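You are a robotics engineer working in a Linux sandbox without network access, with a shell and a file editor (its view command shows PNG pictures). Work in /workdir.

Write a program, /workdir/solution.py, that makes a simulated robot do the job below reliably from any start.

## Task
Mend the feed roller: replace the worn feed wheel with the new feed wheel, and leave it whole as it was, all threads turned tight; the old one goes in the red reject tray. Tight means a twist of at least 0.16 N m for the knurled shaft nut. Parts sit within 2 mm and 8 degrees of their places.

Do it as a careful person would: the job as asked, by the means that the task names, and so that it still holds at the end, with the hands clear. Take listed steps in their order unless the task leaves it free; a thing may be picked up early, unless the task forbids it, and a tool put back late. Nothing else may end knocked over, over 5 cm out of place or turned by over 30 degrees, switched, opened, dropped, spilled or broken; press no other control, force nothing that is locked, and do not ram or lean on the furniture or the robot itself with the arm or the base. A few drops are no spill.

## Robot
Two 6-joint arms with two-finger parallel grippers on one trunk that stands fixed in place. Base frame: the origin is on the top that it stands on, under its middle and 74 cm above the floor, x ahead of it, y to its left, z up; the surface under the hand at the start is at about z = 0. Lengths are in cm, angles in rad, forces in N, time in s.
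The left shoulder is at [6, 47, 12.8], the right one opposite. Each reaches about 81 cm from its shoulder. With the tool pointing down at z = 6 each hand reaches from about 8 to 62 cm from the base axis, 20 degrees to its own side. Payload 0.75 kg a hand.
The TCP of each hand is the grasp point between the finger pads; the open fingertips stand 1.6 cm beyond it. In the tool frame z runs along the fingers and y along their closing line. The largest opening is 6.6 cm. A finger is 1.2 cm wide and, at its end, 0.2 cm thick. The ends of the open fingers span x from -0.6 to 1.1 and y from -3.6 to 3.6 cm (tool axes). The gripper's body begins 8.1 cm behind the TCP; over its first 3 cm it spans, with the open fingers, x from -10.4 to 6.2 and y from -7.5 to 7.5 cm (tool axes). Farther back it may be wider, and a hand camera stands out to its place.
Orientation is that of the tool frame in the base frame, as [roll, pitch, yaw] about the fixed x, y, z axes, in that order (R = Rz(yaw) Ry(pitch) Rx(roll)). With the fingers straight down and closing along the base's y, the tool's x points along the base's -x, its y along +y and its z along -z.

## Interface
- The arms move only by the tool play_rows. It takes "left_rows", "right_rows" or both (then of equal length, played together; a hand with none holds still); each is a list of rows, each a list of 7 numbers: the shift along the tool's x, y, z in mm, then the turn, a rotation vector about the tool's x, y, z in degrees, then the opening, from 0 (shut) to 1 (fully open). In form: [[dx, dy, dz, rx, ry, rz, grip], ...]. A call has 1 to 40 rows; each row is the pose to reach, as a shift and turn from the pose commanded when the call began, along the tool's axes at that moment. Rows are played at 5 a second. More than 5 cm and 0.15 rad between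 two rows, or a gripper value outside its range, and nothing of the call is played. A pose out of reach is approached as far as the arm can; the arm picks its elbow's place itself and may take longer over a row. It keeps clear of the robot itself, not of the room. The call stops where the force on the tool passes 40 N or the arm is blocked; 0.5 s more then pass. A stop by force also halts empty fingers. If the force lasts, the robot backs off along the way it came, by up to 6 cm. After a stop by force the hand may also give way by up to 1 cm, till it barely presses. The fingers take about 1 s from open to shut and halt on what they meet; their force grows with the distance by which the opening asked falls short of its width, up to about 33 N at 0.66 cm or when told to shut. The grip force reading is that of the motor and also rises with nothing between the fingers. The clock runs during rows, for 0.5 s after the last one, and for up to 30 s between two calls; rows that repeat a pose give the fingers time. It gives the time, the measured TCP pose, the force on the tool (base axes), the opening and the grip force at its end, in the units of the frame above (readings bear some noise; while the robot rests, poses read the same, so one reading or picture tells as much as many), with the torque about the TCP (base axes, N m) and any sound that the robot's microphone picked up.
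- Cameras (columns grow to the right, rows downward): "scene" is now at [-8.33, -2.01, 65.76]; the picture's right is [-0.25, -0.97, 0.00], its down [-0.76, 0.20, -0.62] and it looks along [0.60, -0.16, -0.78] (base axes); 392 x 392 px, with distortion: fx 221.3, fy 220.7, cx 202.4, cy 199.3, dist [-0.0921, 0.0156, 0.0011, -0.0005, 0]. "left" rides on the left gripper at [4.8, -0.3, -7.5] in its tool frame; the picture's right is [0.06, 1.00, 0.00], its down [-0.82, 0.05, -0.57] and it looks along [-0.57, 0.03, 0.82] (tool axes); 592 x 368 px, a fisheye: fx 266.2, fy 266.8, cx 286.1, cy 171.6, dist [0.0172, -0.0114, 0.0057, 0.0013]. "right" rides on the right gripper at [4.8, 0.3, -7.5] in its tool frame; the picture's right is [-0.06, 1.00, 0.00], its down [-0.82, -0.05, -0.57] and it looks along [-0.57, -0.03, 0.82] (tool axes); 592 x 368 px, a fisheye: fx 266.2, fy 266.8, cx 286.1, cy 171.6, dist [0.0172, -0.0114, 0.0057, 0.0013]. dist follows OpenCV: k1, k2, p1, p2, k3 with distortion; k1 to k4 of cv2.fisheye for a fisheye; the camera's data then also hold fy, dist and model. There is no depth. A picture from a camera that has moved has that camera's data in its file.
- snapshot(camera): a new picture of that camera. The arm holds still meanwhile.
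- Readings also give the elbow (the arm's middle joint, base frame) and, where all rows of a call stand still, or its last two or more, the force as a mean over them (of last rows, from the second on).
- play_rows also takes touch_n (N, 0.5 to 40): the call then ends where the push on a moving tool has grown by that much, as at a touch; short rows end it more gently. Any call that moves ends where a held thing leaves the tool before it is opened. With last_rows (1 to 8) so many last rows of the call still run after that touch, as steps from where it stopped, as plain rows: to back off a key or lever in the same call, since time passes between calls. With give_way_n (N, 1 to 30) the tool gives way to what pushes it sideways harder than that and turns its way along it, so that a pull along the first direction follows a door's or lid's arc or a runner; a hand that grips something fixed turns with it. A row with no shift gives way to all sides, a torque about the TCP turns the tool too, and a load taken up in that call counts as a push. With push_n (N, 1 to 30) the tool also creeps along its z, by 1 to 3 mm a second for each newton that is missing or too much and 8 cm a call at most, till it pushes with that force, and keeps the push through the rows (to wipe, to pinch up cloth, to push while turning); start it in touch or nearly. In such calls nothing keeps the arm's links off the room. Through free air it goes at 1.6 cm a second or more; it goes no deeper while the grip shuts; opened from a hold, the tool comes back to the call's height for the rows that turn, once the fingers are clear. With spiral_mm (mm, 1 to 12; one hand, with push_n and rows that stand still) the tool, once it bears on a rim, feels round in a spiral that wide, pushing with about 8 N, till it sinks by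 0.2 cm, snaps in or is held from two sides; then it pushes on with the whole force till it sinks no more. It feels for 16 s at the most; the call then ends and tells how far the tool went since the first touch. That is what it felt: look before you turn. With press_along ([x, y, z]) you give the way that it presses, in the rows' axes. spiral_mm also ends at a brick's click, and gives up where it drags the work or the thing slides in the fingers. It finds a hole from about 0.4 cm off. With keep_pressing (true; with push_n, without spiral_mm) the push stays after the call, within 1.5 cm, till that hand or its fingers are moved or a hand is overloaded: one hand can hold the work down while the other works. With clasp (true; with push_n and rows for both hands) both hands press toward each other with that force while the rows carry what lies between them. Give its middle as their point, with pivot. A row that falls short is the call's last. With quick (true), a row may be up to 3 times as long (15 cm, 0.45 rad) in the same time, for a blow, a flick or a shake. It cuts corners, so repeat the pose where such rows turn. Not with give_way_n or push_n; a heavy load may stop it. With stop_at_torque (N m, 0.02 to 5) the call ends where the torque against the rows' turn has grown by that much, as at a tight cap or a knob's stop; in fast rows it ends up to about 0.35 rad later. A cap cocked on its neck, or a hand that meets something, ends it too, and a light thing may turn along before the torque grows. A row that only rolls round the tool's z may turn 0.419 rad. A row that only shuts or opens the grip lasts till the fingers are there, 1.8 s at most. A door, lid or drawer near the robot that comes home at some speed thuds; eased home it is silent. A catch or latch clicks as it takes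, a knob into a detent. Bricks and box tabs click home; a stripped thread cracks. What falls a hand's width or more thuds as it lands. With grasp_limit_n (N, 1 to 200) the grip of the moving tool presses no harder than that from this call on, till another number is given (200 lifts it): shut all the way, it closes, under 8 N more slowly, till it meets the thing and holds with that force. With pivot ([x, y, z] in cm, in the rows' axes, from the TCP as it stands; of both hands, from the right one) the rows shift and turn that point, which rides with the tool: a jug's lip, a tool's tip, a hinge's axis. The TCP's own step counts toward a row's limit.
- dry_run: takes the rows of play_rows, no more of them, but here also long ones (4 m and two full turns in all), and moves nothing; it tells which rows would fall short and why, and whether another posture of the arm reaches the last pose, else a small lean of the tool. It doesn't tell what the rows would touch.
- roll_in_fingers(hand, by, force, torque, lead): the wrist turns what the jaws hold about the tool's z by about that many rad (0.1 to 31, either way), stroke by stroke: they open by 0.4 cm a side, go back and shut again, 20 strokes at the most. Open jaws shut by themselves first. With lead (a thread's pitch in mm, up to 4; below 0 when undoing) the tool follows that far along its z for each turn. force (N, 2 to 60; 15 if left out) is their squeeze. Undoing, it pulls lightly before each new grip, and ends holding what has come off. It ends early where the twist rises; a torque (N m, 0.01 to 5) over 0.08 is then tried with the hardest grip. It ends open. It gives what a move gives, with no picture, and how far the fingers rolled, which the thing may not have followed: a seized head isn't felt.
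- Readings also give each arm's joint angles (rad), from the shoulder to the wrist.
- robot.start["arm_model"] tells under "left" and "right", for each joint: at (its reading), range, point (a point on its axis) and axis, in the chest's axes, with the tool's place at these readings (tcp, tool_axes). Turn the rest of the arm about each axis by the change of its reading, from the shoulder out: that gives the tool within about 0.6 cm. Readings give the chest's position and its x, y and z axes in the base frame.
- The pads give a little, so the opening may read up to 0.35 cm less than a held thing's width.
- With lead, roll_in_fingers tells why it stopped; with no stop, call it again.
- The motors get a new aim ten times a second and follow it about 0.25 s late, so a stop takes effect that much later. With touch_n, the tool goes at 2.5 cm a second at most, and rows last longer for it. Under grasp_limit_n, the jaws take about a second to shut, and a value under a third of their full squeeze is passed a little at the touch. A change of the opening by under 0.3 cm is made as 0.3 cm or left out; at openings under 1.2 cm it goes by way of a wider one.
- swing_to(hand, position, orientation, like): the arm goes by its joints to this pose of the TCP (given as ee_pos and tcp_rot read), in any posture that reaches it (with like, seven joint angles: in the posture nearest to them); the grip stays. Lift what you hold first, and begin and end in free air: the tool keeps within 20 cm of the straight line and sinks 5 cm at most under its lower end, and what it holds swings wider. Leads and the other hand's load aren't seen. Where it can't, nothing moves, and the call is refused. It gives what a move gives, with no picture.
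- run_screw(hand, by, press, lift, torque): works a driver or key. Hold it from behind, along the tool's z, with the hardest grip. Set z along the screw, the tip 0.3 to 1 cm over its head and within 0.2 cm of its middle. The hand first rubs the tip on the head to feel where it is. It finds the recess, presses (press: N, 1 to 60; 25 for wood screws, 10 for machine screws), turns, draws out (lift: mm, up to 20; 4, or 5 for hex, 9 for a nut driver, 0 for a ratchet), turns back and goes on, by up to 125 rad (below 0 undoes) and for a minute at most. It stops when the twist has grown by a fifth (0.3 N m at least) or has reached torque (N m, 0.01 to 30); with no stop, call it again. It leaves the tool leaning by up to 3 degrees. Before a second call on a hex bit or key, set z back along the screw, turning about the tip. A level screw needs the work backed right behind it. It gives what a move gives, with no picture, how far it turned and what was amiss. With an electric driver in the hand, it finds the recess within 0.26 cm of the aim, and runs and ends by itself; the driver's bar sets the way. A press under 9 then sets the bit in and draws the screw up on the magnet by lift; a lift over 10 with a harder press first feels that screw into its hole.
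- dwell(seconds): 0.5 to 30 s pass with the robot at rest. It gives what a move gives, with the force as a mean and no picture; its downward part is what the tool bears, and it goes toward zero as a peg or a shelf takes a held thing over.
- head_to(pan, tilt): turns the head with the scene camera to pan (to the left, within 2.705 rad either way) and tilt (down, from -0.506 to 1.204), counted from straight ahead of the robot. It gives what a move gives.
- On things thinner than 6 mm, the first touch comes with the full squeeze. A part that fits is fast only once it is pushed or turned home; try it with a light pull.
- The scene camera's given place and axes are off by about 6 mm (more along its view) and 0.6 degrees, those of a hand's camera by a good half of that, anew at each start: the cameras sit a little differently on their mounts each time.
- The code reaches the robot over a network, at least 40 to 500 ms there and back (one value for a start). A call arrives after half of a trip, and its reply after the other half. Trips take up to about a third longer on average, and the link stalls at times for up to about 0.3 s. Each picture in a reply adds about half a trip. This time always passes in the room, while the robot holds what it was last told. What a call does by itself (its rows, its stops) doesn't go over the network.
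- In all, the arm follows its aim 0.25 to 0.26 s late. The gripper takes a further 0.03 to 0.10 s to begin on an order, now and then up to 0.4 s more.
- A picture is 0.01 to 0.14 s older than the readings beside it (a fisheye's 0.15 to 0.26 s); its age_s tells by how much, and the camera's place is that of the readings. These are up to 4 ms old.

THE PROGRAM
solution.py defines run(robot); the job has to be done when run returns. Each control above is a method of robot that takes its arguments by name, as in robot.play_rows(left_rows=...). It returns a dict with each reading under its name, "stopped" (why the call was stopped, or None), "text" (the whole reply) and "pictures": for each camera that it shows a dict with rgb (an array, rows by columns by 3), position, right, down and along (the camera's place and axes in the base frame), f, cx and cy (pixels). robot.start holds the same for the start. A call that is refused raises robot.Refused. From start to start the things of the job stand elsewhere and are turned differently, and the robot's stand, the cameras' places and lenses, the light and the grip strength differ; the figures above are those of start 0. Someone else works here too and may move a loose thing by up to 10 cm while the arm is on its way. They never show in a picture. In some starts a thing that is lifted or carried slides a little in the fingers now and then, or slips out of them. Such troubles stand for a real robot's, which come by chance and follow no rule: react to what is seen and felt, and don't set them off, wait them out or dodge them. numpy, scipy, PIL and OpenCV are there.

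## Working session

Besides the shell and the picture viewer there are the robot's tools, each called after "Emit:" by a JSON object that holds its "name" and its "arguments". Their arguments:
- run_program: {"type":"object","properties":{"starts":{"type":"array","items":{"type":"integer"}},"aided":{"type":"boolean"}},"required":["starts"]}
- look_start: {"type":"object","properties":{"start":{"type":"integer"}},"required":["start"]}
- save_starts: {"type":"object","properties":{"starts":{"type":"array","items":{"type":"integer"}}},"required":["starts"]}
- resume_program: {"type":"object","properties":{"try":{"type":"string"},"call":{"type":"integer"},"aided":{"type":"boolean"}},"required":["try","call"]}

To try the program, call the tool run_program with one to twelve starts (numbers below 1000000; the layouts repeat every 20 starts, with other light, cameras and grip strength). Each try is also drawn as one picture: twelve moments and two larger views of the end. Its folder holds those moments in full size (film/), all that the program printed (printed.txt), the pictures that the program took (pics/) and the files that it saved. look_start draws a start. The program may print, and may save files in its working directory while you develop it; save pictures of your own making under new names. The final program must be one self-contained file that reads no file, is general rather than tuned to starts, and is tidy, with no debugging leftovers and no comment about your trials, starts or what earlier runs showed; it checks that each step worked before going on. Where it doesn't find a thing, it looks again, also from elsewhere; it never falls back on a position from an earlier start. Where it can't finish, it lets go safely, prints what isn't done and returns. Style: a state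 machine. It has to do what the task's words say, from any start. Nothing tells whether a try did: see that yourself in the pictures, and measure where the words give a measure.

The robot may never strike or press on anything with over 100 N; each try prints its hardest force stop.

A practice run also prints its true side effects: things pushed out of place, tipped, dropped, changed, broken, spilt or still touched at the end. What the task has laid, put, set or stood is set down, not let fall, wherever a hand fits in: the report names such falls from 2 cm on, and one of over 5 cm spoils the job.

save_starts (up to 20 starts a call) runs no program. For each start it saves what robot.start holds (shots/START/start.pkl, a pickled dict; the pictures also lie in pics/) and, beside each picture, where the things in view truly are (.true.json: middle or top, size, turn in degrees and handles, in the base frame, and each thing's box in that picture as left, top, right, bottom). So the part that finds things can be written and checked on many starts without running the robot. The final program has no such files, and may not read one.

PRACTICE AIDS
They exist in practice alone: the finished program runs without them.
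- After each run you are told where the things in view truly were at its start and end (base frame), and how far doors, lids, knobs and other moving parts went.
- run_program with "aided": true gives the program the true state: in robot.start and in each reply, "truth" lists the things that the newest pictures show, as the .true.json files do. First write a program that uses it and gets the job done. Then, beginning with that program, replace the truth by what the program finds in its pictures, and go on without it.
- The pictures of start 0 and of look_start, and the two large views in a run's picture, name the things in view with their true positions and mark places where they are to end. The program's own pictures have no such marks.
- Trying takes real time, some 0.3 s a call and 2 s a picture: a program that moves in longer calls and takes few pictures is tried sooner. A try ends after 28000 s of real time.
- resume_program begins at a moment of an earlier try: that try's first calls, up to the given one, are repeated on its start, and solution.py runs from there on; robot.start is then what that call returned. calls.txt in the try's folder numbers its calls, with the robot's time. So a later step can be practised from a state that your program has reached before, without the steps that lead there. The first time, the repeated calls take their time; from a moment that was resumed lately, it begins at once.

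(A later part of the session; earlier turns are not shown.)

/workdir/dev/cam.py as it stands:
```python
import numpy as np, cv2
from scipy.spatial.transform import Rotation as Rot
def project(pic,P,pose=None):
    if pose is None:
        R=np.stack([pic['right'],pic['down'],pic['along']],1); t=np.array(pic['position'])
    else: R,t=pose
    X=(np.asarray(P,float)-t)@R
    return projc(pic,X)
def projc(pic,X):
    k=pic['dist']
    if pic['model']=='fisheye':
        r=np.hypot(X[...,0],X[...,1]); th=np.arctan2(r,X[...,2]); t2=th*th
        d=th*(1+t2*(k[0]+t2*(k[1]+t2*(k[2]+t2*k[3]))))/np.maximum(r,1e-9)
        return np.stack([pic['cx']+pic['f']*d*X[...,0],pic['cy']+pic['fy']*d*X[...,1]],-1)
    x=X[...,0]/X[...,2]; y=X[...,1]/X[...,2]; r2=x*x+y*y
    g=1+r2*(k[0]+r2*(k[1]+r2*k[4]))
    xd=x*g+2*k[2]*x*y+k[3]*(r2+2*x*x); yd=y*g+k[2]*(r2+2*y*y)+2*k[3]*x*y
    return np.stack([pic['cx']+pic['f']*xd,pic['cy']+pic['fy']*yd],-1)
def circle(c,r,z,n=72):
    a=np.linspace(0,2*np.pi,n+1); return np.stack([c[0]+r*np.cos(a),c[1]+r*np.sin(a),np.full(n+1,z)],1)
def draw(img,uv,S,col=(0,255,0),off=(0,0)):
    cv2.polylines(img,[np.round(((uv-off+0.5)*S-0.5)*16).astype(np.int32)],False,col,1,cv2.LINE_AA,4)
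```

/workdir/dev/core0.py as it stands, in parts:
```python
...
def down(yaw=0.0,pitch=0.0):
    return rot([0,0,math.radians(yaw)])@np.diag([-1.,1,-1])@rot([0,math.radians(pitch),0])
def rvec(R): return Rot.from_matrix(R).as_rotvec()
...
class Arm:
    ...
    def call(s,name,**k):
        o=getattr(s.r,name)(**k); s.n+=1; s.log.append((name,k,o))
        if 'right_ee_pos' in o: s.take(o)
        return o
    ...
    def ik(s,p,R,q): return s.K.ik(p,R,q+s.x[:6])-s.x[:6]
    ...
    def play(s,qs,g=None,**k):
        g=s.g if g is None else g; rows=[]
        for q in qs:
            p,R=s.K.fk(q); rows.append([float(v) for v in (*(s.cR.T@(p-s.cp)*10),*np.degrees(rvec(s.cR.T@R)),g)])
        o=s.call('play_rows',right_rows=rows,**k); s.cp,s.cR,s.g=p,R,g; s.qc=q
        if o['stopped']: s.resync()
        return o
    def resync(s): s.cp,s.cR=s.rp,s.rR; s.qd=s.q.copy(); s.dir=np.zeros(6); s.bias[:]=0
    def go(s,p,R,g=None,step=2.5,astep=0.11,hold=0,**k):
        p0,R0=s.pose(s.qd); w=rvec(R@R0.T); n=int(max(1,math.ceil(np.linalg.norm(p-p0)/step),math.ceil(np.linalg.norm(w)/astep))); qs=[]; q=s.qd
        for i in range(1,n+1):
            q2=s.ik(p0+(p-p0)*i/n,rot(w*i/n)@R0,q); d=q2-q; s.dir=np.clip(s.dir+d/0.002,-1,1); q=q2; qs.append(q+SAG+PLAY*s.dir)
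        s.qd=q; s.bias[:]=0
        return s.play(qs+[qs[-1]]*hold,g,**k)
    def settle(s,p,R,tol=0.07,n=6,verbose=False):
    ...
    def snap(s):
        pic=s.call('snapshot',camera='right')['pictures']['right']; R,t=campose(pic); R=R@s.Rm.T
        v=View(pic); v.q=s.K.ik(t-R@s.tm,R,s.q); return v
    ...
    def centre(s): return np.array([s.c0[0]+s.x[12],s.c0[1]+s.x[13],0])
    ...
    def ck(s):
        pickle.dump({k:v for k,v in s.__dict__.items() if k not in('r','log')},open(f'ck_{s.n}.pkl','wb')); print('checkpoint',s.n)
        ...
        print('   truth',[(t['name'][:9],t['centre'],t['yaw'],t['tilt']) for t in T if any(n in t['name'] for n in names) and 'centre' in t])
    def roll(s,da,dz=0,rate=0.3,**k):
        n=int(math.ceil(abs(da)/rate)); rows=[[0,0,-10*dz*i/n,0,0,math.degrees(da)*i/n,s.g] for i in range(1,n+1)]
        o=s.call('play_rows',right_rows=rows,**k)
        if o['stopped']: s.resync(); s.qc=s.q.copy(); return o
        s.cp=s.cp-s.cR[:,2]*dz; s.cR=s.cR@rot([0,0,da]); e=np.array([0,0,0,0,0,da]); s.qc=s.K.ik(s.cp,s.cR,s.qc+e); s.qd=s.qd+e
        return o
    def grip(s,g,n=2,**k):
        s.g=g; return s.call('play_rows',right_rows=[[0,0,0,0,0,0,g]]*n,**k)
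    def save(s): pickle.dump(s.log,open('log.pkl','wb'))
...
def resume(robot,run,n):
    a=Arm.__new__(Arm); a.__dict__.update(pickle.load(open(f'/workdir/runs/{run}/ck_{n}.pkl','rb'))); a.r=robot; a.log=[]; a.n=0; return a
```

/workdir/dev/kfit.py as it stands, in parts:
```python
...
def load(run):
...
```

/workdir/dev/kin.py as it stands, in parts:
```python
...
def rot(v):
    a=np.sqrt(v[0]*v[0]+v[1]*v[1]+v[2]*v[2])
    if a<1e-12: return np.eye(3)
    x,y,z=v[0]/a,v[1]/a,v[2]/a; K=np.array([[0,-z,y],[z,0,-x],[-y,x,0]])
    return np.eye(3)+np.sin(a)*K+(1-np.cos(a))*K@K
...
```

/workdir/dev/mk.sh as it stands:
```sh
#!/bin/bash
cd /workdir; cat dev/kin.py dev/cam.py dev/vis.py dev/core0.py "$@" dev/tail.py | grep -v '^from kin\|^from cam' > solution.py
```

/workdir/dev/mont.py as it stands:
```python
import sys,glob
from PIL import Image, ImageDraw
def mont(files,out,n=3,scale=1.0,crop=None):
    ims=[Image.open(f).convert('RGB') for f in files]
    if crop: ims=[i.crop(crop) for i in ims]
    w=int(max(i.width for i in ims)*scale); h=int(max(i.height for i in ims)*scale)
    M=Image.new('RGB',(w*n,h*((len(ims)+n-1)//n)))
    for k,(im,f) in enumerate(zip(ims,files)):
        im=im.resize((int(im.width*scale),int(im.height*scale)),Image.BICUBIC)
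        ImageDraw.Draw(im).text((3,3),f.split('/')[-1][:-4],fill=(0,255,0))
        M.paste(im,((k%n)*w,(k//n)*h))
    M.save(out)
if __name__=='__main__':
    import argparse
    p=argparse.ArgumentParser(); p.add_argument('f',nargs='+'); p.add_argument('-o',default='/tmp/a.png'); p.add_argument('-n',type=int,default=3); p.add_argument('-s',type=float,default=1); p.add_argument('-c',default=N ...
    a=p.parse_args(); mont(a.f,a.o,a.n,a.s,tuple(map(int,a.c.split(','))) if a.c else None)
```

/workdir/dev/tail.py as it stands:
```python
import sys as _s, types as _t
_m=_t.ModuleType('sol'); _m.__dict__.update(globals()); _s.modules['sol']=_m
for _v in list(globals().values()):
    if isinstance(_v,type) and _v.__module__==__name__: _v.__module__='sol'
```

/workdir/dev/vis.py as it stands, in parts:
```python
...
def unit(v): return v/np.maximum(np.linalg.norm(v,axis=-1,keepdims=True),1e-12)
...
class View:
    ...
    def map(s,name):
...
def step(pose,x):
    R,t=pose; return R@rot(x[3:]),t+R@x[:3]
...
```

Emit:
{"name": "resume_program", "arguments": {"try": "007_start0", "call": 25, "aided": true}}

```text
start 0: the program ran to its end; ended at 49 s after 15 calls; force stops 0; side effects: roll sprocket is still touched; roll nut is still touched; picture: runs/009_start0/film.png
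truly, at the start (base frame, cm): feed wheel middle [39.6, -14.5, 5.6], turned -90.0 degrees; wheel spacer middle [39.6, -14.5, 7.6], turned -90.0 degrees; feed wheel middle [31.3, -21.6, 1.2], turned 110.0 degrees; wheel spacer middle [39.6, -14.5, 11.6], turned -90.0 degrees; feed wheel middle [39.6, -14.5, 13.6], turned -90.0 degrees; ball bearing middle [39.6, -14.5, 15.4], turned -90.0 degrees; chain sprocket middle [39.6, -14.5, 16.8], turned -90.0 degrees; knurled shaft nut middle [39.6, -14.5, 18.3], turned -90.0 degrees; worn feed wheel middle [39.6, -14.5, 9.6], turned -90.0 degrees; red reject tray top [50.6, -0.5, 0.4], turned -90.0 degrees; rail thumb nut middle [28.6, 41.5, 2.7], turned -90.0 degrees; terminal rail middle [34.1, 39.0, 3.1], turned -90.0 degrees; rail thumb nut middle [28.6, 36.5, 2.7], turned -90.0 degrees; housing end plate middle [40.6, 39.0, 3.4], turned -90.0 degrees; cable grommet middle [23.9, 34.0, 2.7], turned -90.0 degrees; housing parts board middle [35.1, 39.0, 1.3], turned -90.0 degrees
truly, at the end (base frame, cm): feed wheel middle [39.6, -14.5, 5.6], turned -90.0 degrees; wheel spacer middle [39.6, -14.5, 7.6], turned -90.0 degrees; feed wheel middle [31.3, -21.6, 1.2], turned 110.0 degrees; wheel spacer middle [39.6, -14.5, 11.6], turned -90.0 degrees; feed wheel middle [39.6, -14.5, 13.6], turned -90.0 degrees; ball bearing middle [39.6, -14.5, 15.4], turned -90.0 degrees; chain sprocket middle [39.6, -14.5, 16.8], turned -94.0 degrees; knurled shaft nut middle [39.6, -14.5, 18.3], turned -88.0 degrees; worn feed wheel middle [39.6, -14.5, 9.6], turned -90.0 degrees; red reject tray top [50.6, -0.5, 0.4], turned -90.0 degrees; reject tray middle [50.6, -0.5, 1.5], turned -90.0 degrees; rail thumb nut middle [28.6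, 41.5, 2.7], turned -90.0 degrees; terminal rail middle [34.1, 39.0, 3.1], turned -90.0 degrees; rail thumb nut middle [28.6, 36.5, 2.7], turned -90.0 degrees; housing end plate middle [40.6, 39.0, 3.4], turned -90.0 degrees; cable grommet middle [23.9, 34.0, 2.7], turned -90.0 degrees
shut t 37.8 p [ 0.02 -0.06 19.16] tilt [0.2 0. ] F [3.7, 2.1, -2.9] M [-0.05, 0.04, -0.07] w 2.88 32.9 None {}
-0.04 q5 2.515 [ 0.02 -0.05 19.16] [3.4, 3.5, -1.6] [-0.03, 0.03, -0.29] 2.88 [-90.0]
-0.04 q5 2.483 [ 0.02 -0.04 19.17] [2.4, 2.1, -3.8] [0.04, -0.09, -0.38] 2.88 [-88.0]
-0.04 q5 2.455 [ 0.01  0.01 19.17] [4.0, 4.2, -0.9] [0.02, 0.05, -0.43] 2.91 [-88.0]
-0.04 q5 2.406 [ 0.01  0.07 19.16] [4.5, 5.8, -3.0] [-0.01, -0.1, -0.52] 2.91 [-88.0]
-0.04 q5 2.374 [ 0.01  0.12 19.17] [3.6, 4.9, -5.8] [0.14, -0.08, -0.5] 2.91 [-88.0]
-0.04 q5 2.334 [-0.01  0.2  19.18] [5.1, 7.4, -7.6] [0.08, -0.21, -0.48] 2.91 [-88.0]
0.08 q5 2.353 [-0.01  0.24 19.2 ] [6.8, 6.9, -7.6] [-0.01, 0.1, 0.26] 2.91 [-88.0]
0.08 q5 2.428 [ 0.04  0.3  19.2 ] [10.1, 8.1, -4.9] [0.03, 0.12, 0.32] 2.88 [-88.0]
0.08 q5 2.521 [ 0.09  0.29 19.22] [4.5, 5.9, -2.3] [0.2, -0.06, 0.14] 2.85 [-88.0]
0.08 q5 2.598 [ 0.08  0.25 19.25] [4.7, 5.2, -2.8] [0.13, -0.14, 0.2] 2.85 [-88.0]
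0.08 q5 2.667 [ 0.06  0.16 19.23] [5.6, 2.2, -1.5] [0.08, -0.17, 0.31] 2.85 [-88.0]
0.08 q5 2.736 [ 0.06  0.13 19.25] [6.3, 4.7, -0.1] [0.03, 0.01, 0.47] 2.88 [-88.0]
```

```bash
cd /workdir; cat > /tmp/t.py <<'EOF'
import sys; sys.path.insert(0,'/workdir/dev')
import pickle,numpy as np,cv2
L=pickle.load(open('runs/005_start0/log.pkl','rb'))
P=[o['pictures']['right'] for n,k,o in L if 'right' in o['pictures']][8:13]
L2=pickle.load(open('runs/009_start0/log.pkl','rb'))
P+=[o['pictures']['right'] for n,k,o in L2 if 'right' in o['pictures']][:1]
out=[]
for p in [P[4],P[1],P[3],P[5]]:
    im=(255*(p['rgb'][90:230,170:410]/255.)**0.55).astype(np.uint8); im=cv2.resize(im,None,fx=4,fy=4,interpolation=cv2.INTER_CUBIC)
    for x in range(180,410,20): cv2.putText(im,str(x),(int((x-170+.5)*4)-12,12),0,0.4,(0,0,255)); cv2.line(im,(int((x-170+.5)*4),14),(int((x-170+.5)*4),22),(0,0,255))
    for y in range(100,230,20): cv2.putText(im,str(y),(0,int((y-90+.5)*4)+4),0,0.4,(0,0,255))
    out.append(im)
cv2.imwrite('/tmp/a.png',np.vstack([np.hstack(out[:2]),np.hstack(out[2:])])[...,::-1])
EOF
python3 /tmp/t.py
```

```text
(no output)
```

View /tmp/a.png

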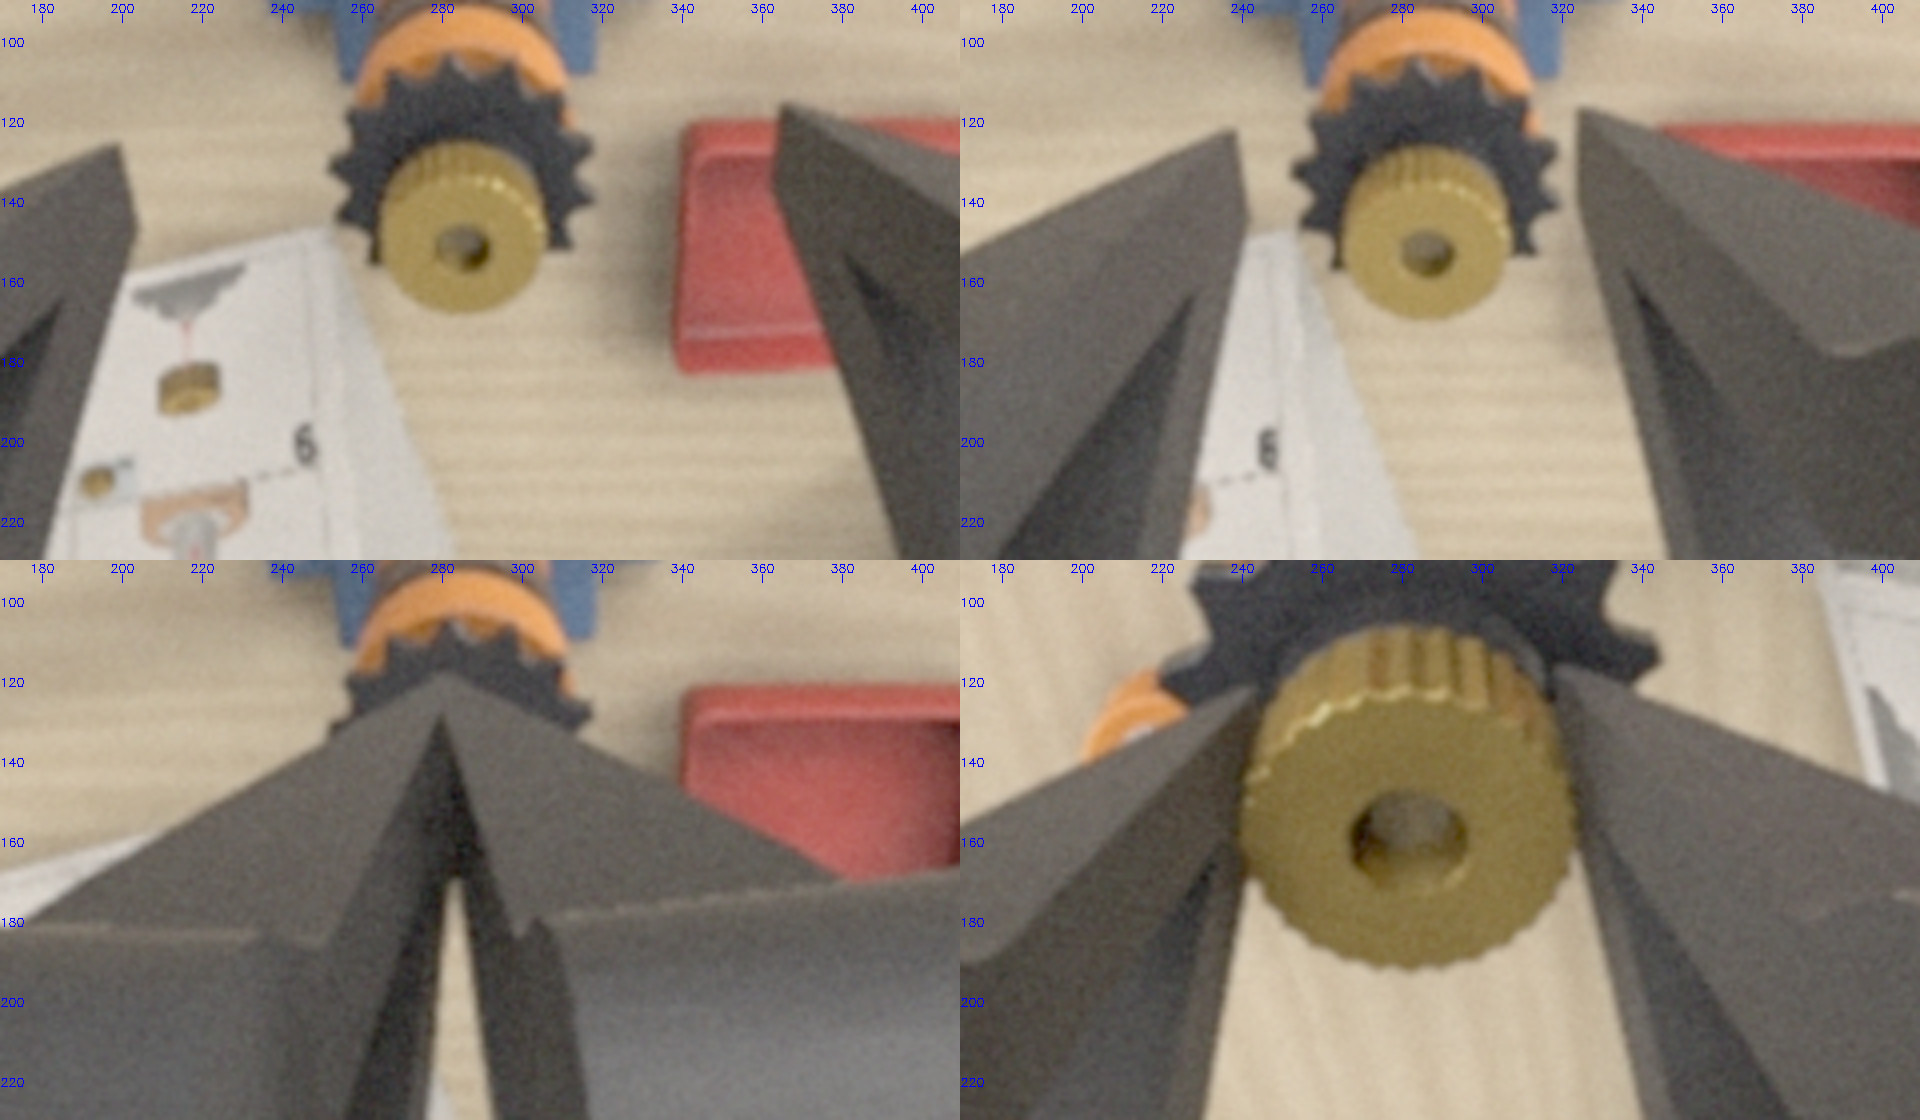

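```bash
cd /workdir; cat >> dev/cam.py <<'EOF'
def unproj(pic,uv):
    uv=np.asarray(uv,float); x=(uv[...,0]-pic['cx'])/pic['f']; y=(uv[...,1]-pic['cy'])/pic['fy']; k=pic['dist']; r=np.maximum(np.hypot(x,y),1e-9); th=r.copy()
    for _ in range(6):
        t2=th*th; th=r/(1+t2*(k[0]+t2*(k[1]+t2*(k[2]+t2*k[3]))))
    return np.stack([np.sin(th)*x/r,np.sin(th)*y/r,np.cos(th)],-1)
EOF
cat > /tmp/t.py <<'EOF'
import sys; sys.path.insert(0,'/workdir/dev')
from vis import *
from cam import *
import pickle
from scipy.optimize import least_squares
np.set_printoptions(precision=3,suppress=True,linewidth=220)
pic=pickle.load(open('shots/0/start.pkl','rb'))['pictures']['right']
Rm=rot([-0.4695,-0.4975,1.5755]); tm=np.array([4.785,0.31,-7.42])
for m in ([0.1,-0.03,-0.39,-0.006,0.006,0.002],[0.055,0.07,-0.53,-0.008,0.009,0]):
  pose=step((Rm,tm),np.array(m))
  for name,obs in dict(near=[(-6.56,(199.5,125.5)),(6.56,(364.5,115)),(-3.3,(238.5,121.5)),(3.3,(324,116))],far=[(-6.56,(204,146.5)),(6.56,(362.5,136)),(-3.3,(242,143)),(3.3,(324,138))]).items():
    f=lambda x: np.concatenate([project(pic,[x[0],x[1]+w/2+np.sign(w)*x[3],x[2]],pose)-uv for w,uv in obs])
    r=least_squares(f,[0,0,1.6,0]); print(name,r.x,r.fun.round(1))
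    f2=lambda x: f([x[0],x[1],x[2],0]); r=least_squares(f2,[0,0,1.6]); print(name,r.x,r.fun.round(1))
EOF
python3 /tmp/t.py
```

```text
near [0.814 0.044 1.756 0.023] [-0.1 -0.6  0.   0.2 -0.  -0.1  0.   0.4]
near [0.85  0.047 1.677] [-0.2 -0.6  0.1  0.2  0.2 -0.1 -0.2  0.4]
far [-0.14   0.043  1.73   0.023] [ 0.1 -0.9  0.2  0.8 -0.2 -0.1 -0.2  0.3]
far [-0.097  0.047  1.651] [ 0.  -0.9  0.3  0.8  0.  -0.2 -0.4  0.3]
near [0.795 0.025 1.576 0.023] [-0.1 -0.8 -0.   0.5  0.  -0.2  0.   0.5]
near [0.83  0.028 1.498] [-0.2 -0.8  0.1  0.5  0.2 -0.2 -0.2  0.5]
far [-0.159  0.028  1.548  0.023] [ 0.1 -1.1  0.2  0.9 -0.2 -0.2 -0.2  0.4]
far [-0.116  0.031  1.47 ] [-0.  -1.1  0.3  0.9  0.  -0.3 -0.4  0.4]
```

```bash
cd /workdir; python3 - <<'EOF'
s=open('dev/core0.py').read()
old=s[s.index("    def roll(s"):s.index("    def grip(s")]
new='''    def roll(s,da,dz=0,rate=0.3,px=0.25,**k):
        n=int(math.ceil(abs(da)/rate)); pv=np.array([px,0,0]); sh=lambda f: pv-rot([0,0,da*f])@pv+[0,0,-dz*f]
        rows=[[*map(float,10*sh(i/n)),0,0,math.degrees(da)*i/n,s.g] for i in range(1,n+1)]
        o=s.call('play_rows',right_rows=rows,**k)
        if o['stopped']: s.resync(); s.qc=s.q.copy(); return o
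        s.cp=s.cp+s.cR@sh(1); s.cR=s.cR@rot([0,0,da]); e=np.array([0,0,0,0,0,da]); qc=s.K.ik(s.cp,s.cR,s.qc+e); s.qd=s.qd+qc-s.qc; s.qc=qc
        return o
    def at(s,p,R): return np.array(p)-R@[0.25,0,0],R
    def brief(s,tag='',name=None):
        o=s.last; p,R=s.pose(); p=p+R@[0.25,0,0]
        print(tag,(p-s.centre()).round(2),np.degrees(R[:2,2]).round(1),'q5',s.q[5].round(2),'F',o['right_wrist_force'],'Mz',o['right_moment'][2],'w',o['right_width'],(o['stopped'] or '')[:70],o.get('sound',''),[(t['centre'],t['yaw'],t['tilt']) for t in o['truth'] if name and name in t['name'] and 'centre' in t])
'''
open('dev/core0.py','w').write(s.replace(old,new))
EOF
cat > dev/e6.py <<'EOF'
def run(robot):
    a=resume(robot,'007_start0',25); c=a.centre(); N='shaft nut'
    try:
        P=a.at(c+[0,0,19.6],down(-100)); a.go(*P); a.settle(*P,tol=0.15)
        a.grip(0.0); a.brief('shut',N); a.snap()
        for d in [-0.04]*4+[-0.3,-1,-1,-1,-1]:
            a.roll(d,0.02*-d); a.brief(d,N)
            if a.last['stopped'] or a.last['right_width']<2.6: break
        a.snap(); a.ck()
    finally:
        a.save()
EOF
dev/mk.sh dev/e6.py
```

```text
(no output)
```

Emit:
{"name": "resume_program", "arguments": {"try": "007_start0", "call": 25, "aided": true}}

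```text
start 0: the program ran to its end; ended at 51 s after 15 calls; force stops 0; side effects: roll nut is still touched; picture: runs/010_start0/film.png
truly, at the start (base frame, cm): feed wheel middle [39.6, -14.5, 5.6], turned -90.0 degrees; wheel spacer middle [39.6, -14.5, 7.6], turned -90.0 degrees; feed wheel middle [31.3, -21.6, 1.2], turned 110.0 degrees; wheel spacer middle [39.6, -14.5, 11.6], turned -90.0 degrees; feed wheel middle [39.6, -14.5, 13.6], turned -90.0 degrees; ball bearing middle [39.6, -14.5, 15.4], turned -90.0 degrees; chain sprocket middle [39.6, -14.5, 16.8], turned -90.0 degrees; knurled shaft nut middle [39.6, -14.5, 18.3], turned -90.0 degrees; worn feed wheel middle [39.6, -14.5, 9.6], turned -90.0 degrees; red reject tray top [50.6, -0.5, 0.4], turned -90.0 degrees; rail thumb nut middle [28.6, 41.5, 2.7], turned -90.0 degrees; terminal rail middle [34.1, 39.0, 3.1], turned -90.0 degrees; rail thumb nut middle [28.6, 36.5, 2.7], turned -90.0 degrees; housing end plate middle [40.6, 39.0, 3.4], turned -90.0 degrees; cable grommet middle [23.9, 34.0, 2.7], turned -90.0 degrees; housing parts board middle [35.1, 39.0, 1.3], turned -90.0 degrees
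truly, at the end (base frame, cm): feed wheel middle [39.6, -14.5, 5.6], turned -90.0 degrees; wheel spacer middle [39.6, -14.5, 7.6], turned -90.0 degrees; feed wheel middle [31.3, -21.6, 1.2], turned 110.0 degrees; wheel spacer middle [39.6, -14.5, 11.6], turned -90.0 degrees; feed wheel middle [39.6, -14.5, 13.6], turned -90.0 degrees; ball bearing middle [39.6, -14.5, 15.4], turned -90.0 degrees; chain sprocket middle [39.6, -14.5, 16.8], turned -90.0 degrees; knurled shaft nut middle [39.6, -14.5, 18.4], turned 166.0 degrees; worn feed wheel middle [39.6, -14.5, 9.6], turned -90.0 degrees; red reject tray top [50.6, -0.5, 0.4], turned -90.0 degrees; reject tray middle [50.6, -0.5, 1.5], turned -90.0 degrees; rail thumb nut middle [28.6, 41.5, 2.7], turned -90.0 degrees; terminal rail middle [34.1, 39.0, 3.1], turned -90.0 degrees; rail thumb nut middle [28.6, 36.5, 2.7], turned -90.0 degrees; housing end plate middle [40.6, 39.0, 3.4], turned -90.0 degrees; cable grommet middle [23.9, 34.0, 2.7], turned -90.0 degrees
shut [ 0.02  0.03 19.57] [0.1 0.1] q5 2.53 F [-0.7, -1.7, 0.5] Mz 0.03 w 2.85   [([39.6, -14.5, 18.3], -90.0, 0)]
-0.04 [ 0.02  0.03 19.57] [0.2 0.1] q5 2.52 F [-1.1, -1.3, 1.1] Mz -0.28 w 2.85   [([39.6, -14.5, 18.3], -89.0, 0)]
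-0.04 [ 0.02  0.03 19.57] [0.2 0.2] q5 2.48 F [-1.6, -3.1, 0.9] Mz -0.32 w 2.85   [([39.6, -14.5, 18.3], -87.0, 0)]
-0.04 [ 0.01  0.03 19.57] [0.2 0.2] q5 2.44 F [-0.6, -1.8, 0.6] Mz -0.31 w 2.85   [([39.6, -14.5, 18.3], -85.0, 0)]
-0.04 [ 0.01  0.03 19.57] [0.1 0.1] q5 2.4 F [-0.9, -1.6, 0.4] Mz -0.28 w 2.85   [([39.6, -14.5, 18.3], -83.0, 0)]
-0.3 [-0.04  0.02 19.57] [0.2 0.2] q5 2.09 F [-0.2, -0.8, 2.5] Mz -0.09 w 2.85   [([39.6, -14.5, 18.3], -65.0, 0)]
-1 [-0.14 -0.06 19.61] [0.1 0.1] q5 1.09 F [-5.6, -3.8, 0.2] Mz -0.06 w 2.85   [([39.6, -14.5, 18.3], -7.0, 0)]
-1 [-0.1  -0.15 19.64] [-0.2 -0.1] q5 0.09 F [-3.6, -4.9, 3.3] Mz -0.06 w 2.85   [([39.6, -14.5, 18.3], 51.0, 0)]
-1 [ 0.05 -0.22 19.62] [-0.3 -0.3] q5 -0.9 F [-4.1, -5.1, 7.4] Mz -0.03 w 2.85   [([39.6, -14.5, 18.4], 108.0, 0)]
-1 [ 0.11 -0.14 19.66] [-0.1 -0.3] q5 -1.91 F [1.8, -0.2, 11.1] Mz -0.03 w 2.85   [([39.6, -14.5, 18.4], 166.0, 0)]
checkpoint 15
```

```bash
cd /workdir; cat runs/010_start0/calls.txt | tr '\n' ';' | cut -c1-600; sed -i 's/a.log=\[\]; a.n=0; return a/a.log=[]; return a/' dev/core0.py; cat > dev/e7.py <<'EOF'
def run(robot):
    a=resume(robot,'007_start0',25); c=a.centre(); N='shaft nut'
    try:
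        z=19.6
        for k in range(6):
            P=a.at(c+[0,0,z],down(-100)); a.go(*P); a.settle(*P,tol=0.15)
            a.grip(0.0); a.brief('shut',N)
            a.roll(-5.0,0.15); a.brief('rolled',N); z0=a.pose()[0][2]
            qc=a.qc.copy()
            rows=[[0,0,-10*0.2*i,0,0,0,0] for i in range(1,6)]
            o=a.call('play_rows',right_rows=rows); a.cp=a.cp-a.cR[:,2]*1.0; a.brief('pull',N)
            if o['stopped']: a.resync()
            if a.pose()[0][2]>z0+0.35: break
            a.play([qc]); a.grip(0.62); a.roll(5.0); z=z0
        a.snap(); a.ck()
    finally:
        a.save()
EOF
dev/mk.sh dev/e7.py
```

```text
1 1.8 s play_rows;2 3.0 s dwell;3 3.1 s snapshot;4 5.1 s play_rows;5 6.2 s dwell;6 6.4 s snapshot;7 9.0 s play_rows;8 10.1 s dwell;9 10.2 s snapshot;10 14.3 s play_rows;11 15.4 s dwell;12 15.6 s snapshot;13 18.6 s play_rows;14 19.7 s dwell;15 19.9 s snapshot;16 22.8 s play_rows;17 24.0 s dwell;18 24.1 s snapshot;19 26.6 s play_rows;20 27.7 s dwell;21 27.9 s snapshot;22 32.7 s play_rows;23 34.6 s play_rows;24 35.4 s play_rows;25 36.3 s play_rows;26 37.1 s play_rows;27 38.0 s play_rows;28 38.9 s play_rows;29 40.3 s play_rows;30 40.5 s snapshot;31 41.6 s play_rows;32 42.4 s play_rows;33 43.3 s pl
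```

Emit:
{"name": "resume_program", "arguments": {"try": "007_start0", "call": 25, "aided": true}}

```text
start 0: the program ran to its end; ended at 126 s after 52 calls; force stops 0; side effects: roll nut is still touched; picture: runs/011_start0/film.png
truly, at the start (base frame, cm): feed wheel middle [39.6, -14.5, 5.6], turned -90.0 degrees; wheel spacer middle [39.6, -14.5, 7.6], turned -90.0 degrees; feed wheel middle [31.3, -21.6, 1.2], turned 110.0 degrees; wheel spacer middle [39.6, -14.5, 11.6], turned -90.0 degrees; feed wheel middle [39.6, -14.5, 13.6], turned -90.0 degrees; ball bearing middle [39.6, -14.5, 15.4], turned -90.0 degrees; chain sprocket middle [39.6, -14.5, 16.8], turned -90.0 degrees; knurled shaft nut middle [39.6, -14.5, 18.3], turned -90.0 degrees; worn feed wheel middle [39.6, -14.5, 9.6], turned -90.0 degrees; red reject tray top [50.6, -0.5, 0.4], turned -90.0 degrees; rail thumb nut middle [28.6, 41.5, 2.7], turned -90.0 degrees; terminal rail middle [34.1, 39.0, 3.1], turned -90.0 degrees; rail thumb nut middle [28.6, 36.5, 2.7], turned -90.0 degrees; housing end plate middle [40.6, 39.0, 3.4], turned -90.0 degrees; cable grommet middle [23.9, 34.0, 2.7], turned -90.0 degrees; housing parts board middle [35.1, 39.0, 1.3], turned -90.0 degrees
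truly, at the end (base frame, cm): feed wheel middle [39.6, -14.5, 5.6], turned -90.0 degrees; wheel spacer middle [39.6, -14.5, 7.6], turned -90.0 degrees; feed wheel middle [31.3, -21.6, 1.2], turned 110.0 degrees; wheel spacer middle [39.6, -14.5, 11.6], turned -90.0 degrees; feed wheel middle [39.6, -14.5, 13.6], turned -90.0 degrees; ball bearing middle [39.6, -14.5, 15.4], turned -90.0 degrees; chain sprocket middle [39.6, -14.5, 16.8], turned -90.0 degrees; knurled shaft nut middle [39.6, -14.5, 19.0], turned -173.0 degrees; worn feed wheel middle [39.6, -14.5, 9.6], turned -90.0 degrees; red reject tray top [50.6, -0.5, 0.4], turned -90.0 degrees; reject tray middle [50.6, -0.5, 1.5], turned -90.0 degrees; rail thumb nut middle [28.6, 41.5, 2.7], turned -90.0 degrees; terminal rail middle [34.1, 39.0, 3.1], turned -90.0 degrees; rail thumb nut middle [28.6, 36.5, 2.7], turned -90.0 degrees; housing end plate middle [40.6, 39.0, 3.4], turned -90.0 degrees; cable grommet middle [23.9, 34.0, 2.7], turned -90.0 degrees
shut [ 0.02  0.03 19.57] [0.1 0.1] q5 2.53 F [-0.7, -1.7, 0.5] Mz 0.03 w 2.85   [([39.6, -14.5, 18.3], -90.0, 0)]
rolled [ 0.14 -0.06 19.66] [-0.2 -0.4] q5 -2.45 F [1.2, -0.5, 9.9] Mz -0.08 w 2.85   [([39.6, -14.5, 18.4], -164.0, 0)]
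pull [ 0.14 -0.06 19.68] [-0.4 -0.6] q5 -2.45 F [-0.6, -3.9, -10.2] Mz -0.03 w 2.85   [([39.6, -14.5, 18.4], -163.0, 0)]
shut [ 0.03 -0.06 19.68] [-0.2 -0.1] q5 2.53 F [-1.3, 0.6, -7.1] Mz -0.03 w 2.91   [([39.6, -14.5, 18.4], -163.0, 0)]
rolled [ 0.04 -0.07 19.81] [-0.3 -0.3] q5 -2.46 F [0.2, 0.6, 0.2] Mz -0.05 w 2.91   [([39.6, -14.5, 18.5], 122.0, 0)]
pull [-0.04 -0.09 20.13] [-0.4 -0.4] q5 -2.47 F [-1.8, 1.1, -23.3] Mz 0.04 w 2.91   [([39.6, -14.5, 18.5], 122.0, 0)]
shut [-0.01 -0.03 19.68] [ 0.  -0.1] q5 2.52 F [2.6, 0.9, 6.6] Mz -0.05 w 2.85   [([39.6, -14.5, 18.5], 121.0, 0)]
rolled [ 0.09 -0.07 19.76] [-0.3 -0.5] q5 -2.45 F [2.5, 0.4, 9.1] Mz -0.06 w 2.85   [([39.6, -14.5, 18.6], 48.0, 0)]
pull [ 0.08 -0.07 19.78] [-0.6 -0.9] q5 -2.46 F [1.8, 0.1, -11.7] Mz -0.03 w 2.85   [([39.6, -14.5, 18.6], 48.0, 0)]
shut [ 0.   -0.11 19.87] [-0.   0.1] q5 2.53 F [1.0, 2.0, -6.1] Mz -0.01 w 2.91   [([39.6, -14.5, 18.6], 48.0, 0)]
rolled [-0.01 -0.07 20.04] [-0.4 -0.4] q5 -2.45 F [-1.4, -1.6, 1.0] Mz -0.07 w 2.91   [([39.6, -14.5, 18.8], -26.0, 0)]
pull [-0.09 -0.1  20.29] [-0.5 -0.5] q5 -2.46 F [-2.1, 0.2, -23.2] Mz 0.07 w 2.91   [([39.6, -14.5, 18.8], -26.0, 0)]
shut [ 0.   -0.02 20.1 ] [ 0.1 -0.1] q5 2.52 F [-4.0, -5.0, 0.6] Mz -0.03 w 2.85   [([39.6, -14.5, 18.8], -26.0, 0)]
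rolled [ 0.07 -0.06 20.19] [-0.3 -0.7] q5 -2.45 F [-3.7, -6.1, 10.2] Mz -0.06 w 2.85   [([39.6, -14.5, 18.9], -100.0, 0)]
pull [ 0.07 -0.06 20.22] [-0.9 -1.2] q5 -2.46 F [-4.5, -6.3, -11.0] Mz -0.09 w 2.85   [([39.6, -14.5, 18.9], -99.0, 0)]
shut [ 0.01 -0.09 20.19] [0.3 0.2] q5 2.53 F [5.8, 5.5, 1.1] Mz 0.05 w 2.91   [([39.6, -14.5, 18.9], -100.0, 0)]
rolled [ 0.   -0.08 20.36] [0.  0.1] q5 -2.45 F [3.0, 3.0, -0.3] Mz 0.0 w 2.91   [([39.6, -14.5, 19.0], -173.0, 0)]
pull [-0.1  -0.08 20.77] [-0.2 -0. ] q5 -2.46 F [-0.4, 1.8, -23.3] Mz 0.0 w 2.91   [([39.6, -14.5, 19.0], -173.0, 0)]
checkpoint 77
```

```bash
cd /workdir; cat > dev/e8.py <<'EOF'
def place(a,xy,z,yaw,name,g):
    a.go(*a.at([xy[0],xy[1],23.5],down(yaw)))
    a.go(*a.at([xy[0],xy[1],z+1.5],down(yaw)),hold=1); a.snap(); a.brief('above',name)
    P=a.at([xy[0],xy[1],z-1.0],down(yaw)); a.go(*P,step=0.3,touch_n=4); a.brief('down',name); print(a.last['stopped'])
    a.grip(g); a.brief('open',name); a.go(*a.at([xy[0],xy[1],8],down(yaw))); a.snap(); a.brief('left',name); a.go(*a.at([xy[0],xy[1],24],down(yaw)),1.0)
def look(a):
    c=a.centre()
    for d,z,yaw,pitch in [(3,22.5,0,0),(7,17,0,0)]:
        a.go(c+[-d,0,z],down(yaw,pitch),hold=2); a.snap()
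    a.go(c+[-7,0,24],down(0))
def run(robot):
    a=resume(robot,'011_start0',77); c=a.centre(); N='shaft nut'
    try:
        a.resync(); a.qc=a.q.copy(); a.grip(0.62); a.roll(5.0); z=20.3
        for k in range(4):
            P=a.at(c+[0,0,z],down(-100)); a.go(*P); a.settle(*P,tol=0.15)
            a.grip(0.0)
            a.roll(-5.0,0.15); a.brief('rolled',N); z0=a.pose()[0][2]
            qc=a.qc.copy(); p,R=a.pose(); a.qd=a.q.copy(); a.go(p+[0,0,0.5],R,step=0.1); a.brief('pull',N)
            if a.pose()[0][2]>z0+0.35 and a.last['right_wrist_force'][2]>-12: break
            a.play([qc]); a.grip(0.62); a.roll(5.0); z=z0
        else: return
        p,R=a.pose(); a.go(p+[0,0,3],R,step=0.5); a.go(*a.at(c+[0,0,24],down(0))); a.snap(); a.brief('up',N)
        place(a,(22,-12),2.0,0,N,0.7); look(a); a.ck()
        for N,z,g,xy,zp in [('sprocket',18.2,0.7,(22,-20),2.2),('bearing',16.7,0.78,(22,-28),1.8)]:
            a.go(*a.at(c+[0,0,22],down(0)),g); P=a.at(c+[0,0,z],down(0)); a.go(*P,step=0.7); a.settle(*P,tol=0.15); a.grip(0.0); a.brief('shut',N); a.snap()
            for dz in (0.5,1.0,2.0,3.5):
                a.go(*a.at(c+[0,0,z+dz],down(0)),step=0.25); a.brief('lift',N)
            a.go(*a.at(c+[0,0,23.5],down(0)),step=0.7); a.snap()
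            place(a,xy,zp,0,N,g); look(a); a.ck()
    finally:
        a.save()
EOF
dev/mk.sh dev/e8.py
```

```text
(no output)
```

Emit:
{"name": "resume_program", "arguments": {"try": "011_start0", "call": 77, "aided": true}}

```text
start 0: the program crashed; ended at 150 s after 15 calls; force stops 1, the hardest at 44 N; side effects: roll nut is still touched; picture: runs/012_start0/film.png
truly, at the start (base frame, cm): feed wheel middle [39.6, -14.5, 5.6], turned -90.0 degrees; wheel spacer middle [39.6, -14.5, 7.6], turned -90.0 degrees; feed wheel middle [31.3, -21.6, 1.2], turned 110.0 degrees; wheel spacer middle [39.6, -14.5, 11.6], turned -90.0 degrees; feed wheel middle [39.6, -14.5, 13.6], turned -90.0 degrees; ball bearing middle [39.6, -14.5, 15.4], turned -90.0 degrees; chain sprocket middle [39.6, -14.5, 16.8], turned -90.0 degrees; knurled shaft nut middle [39.6, -14.5, 18.3], turned -90.0 degrees; worn feed wheel middle [39.6, -14.5, 9.6], turned -90.0 degrees; red reject tray top [50.6, -0.5, 0.4], turned -90.0 degrees; rail thumb nut middle [28.6, 41.5, 2.7], turned -90.0 degrees; terminal rail middle [34.1, 39.0, 3.1], turned -90.0 degrees; rail thumb nut middle [28.6, 36.5, 2.7], turned -90.0 degrees; housing end plate middle [40.6, 39.0, 3.4], turned -90.0 degrees; cable grommet middle [23.9, 34.0, 2.7], turned -90.0 degrees; housing parts board middle [35.1, 39.0, 1.3], turned -90.0 degrees
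truly, at the end (base frame, cm): feed wheel middle [39.6, -14.5, 5.6], turned -90.0 degrees; wheel spacer middle [39.6, -14.5, 7.6], turned -90.0 degrees; feed wheel middle [31.3, -21.6, 1.2], turned 110.0 degrees; wheel spacer middle [39.6, -14.5, 11.6], turned -90.0 degrees; feed wheel middle [39.6, -14.5, 13.6], turned -90.0 degrees; ball bearing middle [39.6, -14.5, 15.4], turned -90.0 degrees; chain sprocket middle [39.6, -14.5, 16.8], turned -91.0 degrees; knurled shaft nut middle [43.3, -11.2, 9.1], turned 146.0 degrees; worn feed wheel middle [39.6, -14.5, 9.6], turned -90.0 degrees; red reject tray top [50.6, -0.5, 0.4], turned -90.0 degrees; reject tray middle [50.6, -0.5, 1.5], turned -90.0 degrees; housing rear flange middle [40.1, 17.5, 1.7], turned to -0.0 degrees (shut 0.0, open 110.0); rail thumb nut middle [28.6, 41.5, 2.7], turned -90.0 degrees; housing blank middle [33.1, 17.5, 1.9], turned -90.0 degrees; terminal rail middle [34.1, 39.0, 3.1], turned -90.0 degrees; rail thumb nut middle [28.6, 36.5, 2.7], turned -90.0 degrees
truly, parts that move: housing rear flange turns from 0 (shut) to 110 (open) degrees: -0 at the start, -0 to -0 on the way, -0 at the end
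rolled [ 0.   -0.03 20.35] [ 0.1 -0.3] q5 -2.45 F [1.4, -0.4, 2.8] Mz -0.02 w 2.82   [([39.6, -14.5, 19.1], 112.0, 1)]
pull [ 0.01 -0.1  21.42] [ 0.3 -0.3] q5 -2.45 F [-2.1, -0.8, -2.5] Mz -0.01 w 2.82   [([39.6, -14.5, 20.1], 112.0, 1)]
up [ 0.07 -0.1  26.09] [1.9 1.2] q5 -3.05 F [-1.8, -0.8, -0.3] Mz 0.0 w 2.82   [([39.7, -14.5, 24.8], 146.0, 3)]
above [ 3.68  3.12 10.5 ] [4.3 4. ] q5 -3.05 F [-3.8, -3.4, -0.8] Mz -0.02 w 2.82 stopped in row 9 (right hand): the force on the tool passed its limit   [([43.3, -11.2, 9.1], 146.0, 6)]
Traceback (most recent call last):
  File "solution.py", line 305, in run
    place(a,(22,-12),2.0,0,N,0.7); look(a); a.ck()
    ~~~~~^^^^^^^^^^^^^^^^^^^^^^^^
  File "solution.py", line 285, in place
    P=a.at([xy[0],xy[1],z-1.0],down(yaw)); a.go(*P,step=0.3,touch_n=4); a.brief('down',name); print(a.last['stopped'])
                                           ~~~~^^^^^^^^^^^^^^^^^^^^^^^
  File "solution.py", line 226, in go
    return s.play(qs+[qs[-1]]*hold,g,**k)
           ~~~~~~^^^^^^^^^^^^^^^^^^^^^^^^
  File "solution.py", line 217, in play
    o=s.call('play_rows',right_rows=rows,**k); s.cp,s.cR,s.g=p,R,g; s.qc=q
  File "solution.py", line 206, in call
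    o=getattr(s.r,name)(**k); s.n+=1; s.log.append((name,k,o))
Refused: the rows must be a list of 1 to 40 entries
```

```bash
cd /workdir; python3 - <<'EOF'
s=open('dev/core0.py').read()
s=s.replace("w=rvec(R@R0.T); n=int","w=rvec(R@R0.T)\n        if abs(s.qd[5]-w[2]+math.atan2(p[1]+47,p[0]-6)-math.atan2(p0[1]+47,p0[0]-6))>3.1: w=w-2*np.pi*unit(w)\n        n=int")
s=s.replace("        s.qd=q; s.bias[:]=0\n","""        s.qd=q; s.bias[:]=0; assert abs(q[5])<3.04
        while len(qs)+hold>40:
            o=s.play(qs[:30],g,**k); qs=qs[30:]
            if o['stopped']: return o
""")
s=s.replace("    def resync(s): s.cp,s.cR=s.rp,s.rR;","    def resync(s): s.cp,s.cR=s.rp,s.rR; s.qc=s.q.copy();")
open('dev/core0.py','w').write(s)
EOF
dev/mk.sh dev/e8.py
```

```text
(no output)
```

Emit:
{"name": "resume_program", "arguments": {"try": "011_start0", "call": 77, "aided": true}}

```text
start 0: the program ran to its end; ended at 239 s after 79 calls; force stops 0; side effects: none; picture: runs/013_start0/film.png
truly, at the start (base frame, cm): feed wheel middle [39.6, -14.5, 5.6], turned -90.0 degrees; wheel spacer middle [39.6, -14.5, 7.6], turned -90.0 degrees; feed wheel middle [31.3, -21.6, 1.2], turned 110.0 degrees; wheel spacer middle [39.6, -14.5, 11.6], turned -90.0 degrees; feed wheel middle [39.6, -14.5, 13.6], turned -90.0 degrees; ball bearing middle [39.6, -14.5, 15.4], turned -90.0 degrees; chain sprocket middle [39.6, -14.5, 16.8], turned -90.0 degrees; knurled shaft nut middle [39.6, -14.5, 18.3], turned -90.0 degrees; worn feed wheel middle [39.6, -14.5, 9.6], turned -90.0 degrees; red reject tray top [50.6, -0.5, 0.4], turned -90.0 degrees; rail thumb nut middle [28.6, 41.5, 2.7], turned -90.0 degrees; terminal rail middle [34.1, 39.0, 3.1],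 turned -90.0 degrees; rail thumb nut middle [28.6, 36.5, 2.7], turned -90.0 degrees; housing end plate middle [40.6, 39.0, 3.4], turned -90.0 degrees; cable grommet middle [23.9, 34.0, 2.7], turned -90.0 degrees; housing parts board middle [35.1, 39.0, 1.3], turned -90.0 degrees
truly, at the end (base frame, cm): feed wheel middle [39.6, -14.5, 5.6], turned -90.0 degrees; wheel spacer middle [39.6, -14.5, 7.6], turned -90.0 degrees; feed wheel middle [31.3, -21.6, 1.2], turned 110.0 degrees; wheel spacer middle [39.6, -14.5, 11.6], turned -90.0 degrees; feed wheel middle [39.6, -14.5, 13.6], turned -90.0 degrees; ball bearing middle [22.6, -27.4, 0.6], turned -89.0 degrees; chain sprocket middle [22.4, -19.4, 0.8], turned -90.0 degrees; knurled shaft nut middle [22.4, -11.4, 0.7], turned -74.0 degrees; worn feed wheel middle [39.6, -14.5, 9.6], turned -90.0 degrees; red reject tray top [50.6, -0.5, 0.4], turned -90.0 degrees; rail thumb nut middle [28.6, 41.5, 2.7], turned -90.0 degrees; terminal rail middle [34.1, 39.0, 3.1], turned -90.0 degrees; rail thumb nut middle [28.6, 36.5, 2.7], turned -90.0 degrees; housing end plate middle [40.6, 39.0, 3.4], turned -90.0 degrees; reject tray middle [50.6, -0.5, 1.5], turned -90.0 degrees; cable grommet middle [23.9, 34.0, 2.7], turned -90.0 degrees
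truly, parts that move: housing front flange turns from 0 (shut) to 110 (open) degrees: -0 at the start, -0 to -0 on the way, -0 at the end
-74.0, 2)]
down [-17.08   2.98   2.46] [2.1 1.3] q5 1.18 F [0.2, 0.7, 1.1] Mz -0.05 w 2.82   [([22.3, -11.5, 1.1], -74.0, 2)]
None
open [-17.11   2.93   2.34] [1.9 1.1] q5 1.18 F [-1.6, -2.2, 1.1] Mz 0.01 w 4.64   [([22.4, -11.4, 0.7], -74.0, 0)]
left [-17.3    2.81   9.51] [2.2 1.2] q5 1.18 F [1.1, 0.8, -2.7] Mz -0.03 w 4.64   [([22.4, -11.4, 0.7], -74.0, 0)]
checkpoint 105
shut [ 0.06 -0.04 18.25] [-0.1 -0.4] q5 0.79 F [-5.0, -6.3, 1.2] Mz -0.04 w 2.91   [([39.6, -14.5, 16.8], -90.0, 0)]
lift [ 0.05 -0.06 18.8 ] [-0.2 -0.4] q5 0.78 F [-1.1, -1.3, -3.6] Mz -0.03 w 2.91   [([39.6, -14.5, 17.3], -90.0, 0)]
lift [ 0.09 -0.08 19.48] [-0.1 -0.3] q5 0.78 F [-0.4, -1.1, -2.7] Mz 0.0 w 2.91   [([39.6, -14.5, 18.0], -90.0, 0)]
lift [ 0.09 -0.08 20.62] [ 0.1 -0.2] q5 0.78 F [-1.6, -0.8, -3.7] Mz 0.0 w 2.91   [([39.6, -14.5, 19.1], -90.0, 0)]
lift [-0.02 -0.12 22.31] [ 0.3 -0. ] q5 0.79 F [-1.7, -1.5, -3.3] Mz -0.01 w 2.91   [([39.5, -14.6, 20.8], -90.0, 0)]
above [-17.31  -5.07   5.1 ] [1.7 1.2] q5 1.07 F [-0.6, 0.1, 1.8] Mz 0.0 w 2.91   [([22.3, -19.6, 3.7], -90.0, 2)]
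down [-17.2   -4.9    2.52] [1.7 1.2] q5 1.07 F [0.7, 0.4, 0.7] Mz -0.03 w 2.91   [([22.4, -19.4, 1.1], -90.0, 2)]
None
open [-17.21  -4.98   2.44] [1.5 1.2] q5 1.06 F [-0.3, 0.3, 1.2] Mz 0.03 w 4.61   [([22.4, -19.4, 0.8], -90.0, 0)]
left [-17.36  -5.18   9.51] [1.8 1.4] q5 1.06 F [-0.2, 0.5, -2.5] Mz 0.03 w 4.61   [([22.4, -19.4, 0.8], -90.0, 0)]
checkpoint 131
shut [ 0.06 -0.02 16.68] [-0.2 -0.4] q5 0.79 F [-1.0, -3.2, 5.6] Mz 0.04 w 3.39   [([39.6, -14.5, 15.4], -89.0, 0)]
lift [ 0.09 -0.05 17.58] [-0.1 -0.1] q5 0.78 F [1.6, 1.3, -2.5] Mz 0.02 w 3.39   [([39.6, -14.5, 16.3], -89.0, 0)]
lift [ 0.06 -0.07 18.32] [0.3 0.2] q5 0.78 F [1.0, 0.2, -3.0] Mz -0.01 w 3.39   [([39.6, -14.5, 17.0], -89.0, 1)]
lift [-0.01 -0.19 19.45] [0.3 0.2] q5 0.78 F [1.0, 0.6, -2.8] Mz -0.01 w 3.39   [([39.5, -14.6, 18.1], -89.0, 1)]
lift [-0.03 -0.15 21.06] [0.6 0.5] q5 0.78 F [-1.5, -1.6, -3.1] Mz -0.03 w 3.39   [([39.5, -14.5, 19.8], -89.0, 1)]
above [-17.18 -12.92   4.56] [1.8 1.4] q5 0.89 F [1.0, -0.1, 1.5] Mz 0.0 w 3.39   [([22.5, -27.5, 3.3], -89.0, 3)]
down [-17.08 -12.85   2.12] [1.9 1.5] q5 0.89 F [-0.1, 1.0, 1.6] Mz 0.02 w 3.39   [([22.6, -27.4, 0.9], -89.0, 3)]
None
open [-17.13 -12.85   2.04] [1.8 1.4] q5 0.89 F [-0.2, -0.2, 2.4] Mz 0.0 w 5.18   [([22.6, -27.4, 0.6], -89.0, 0)]
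left [-17.34 -13.08   9.32] [2.  1.9] q5 0.88 F [-0.1, 0.8, -3.0] Mz 0.01 w 5.18   [([22.6, -27.4, 0.6], -89.0, 0)]
checkpoint 156
```

```bash
cd /workdir; ls runs/013_start0/pics/*right.png | wc -l; python3 dev/mont.py $(ls runs/013_start0/pics/*right.png | tail -17) -n 6 -s 1.6 -c 190,0,390,330
```

```text
18
```

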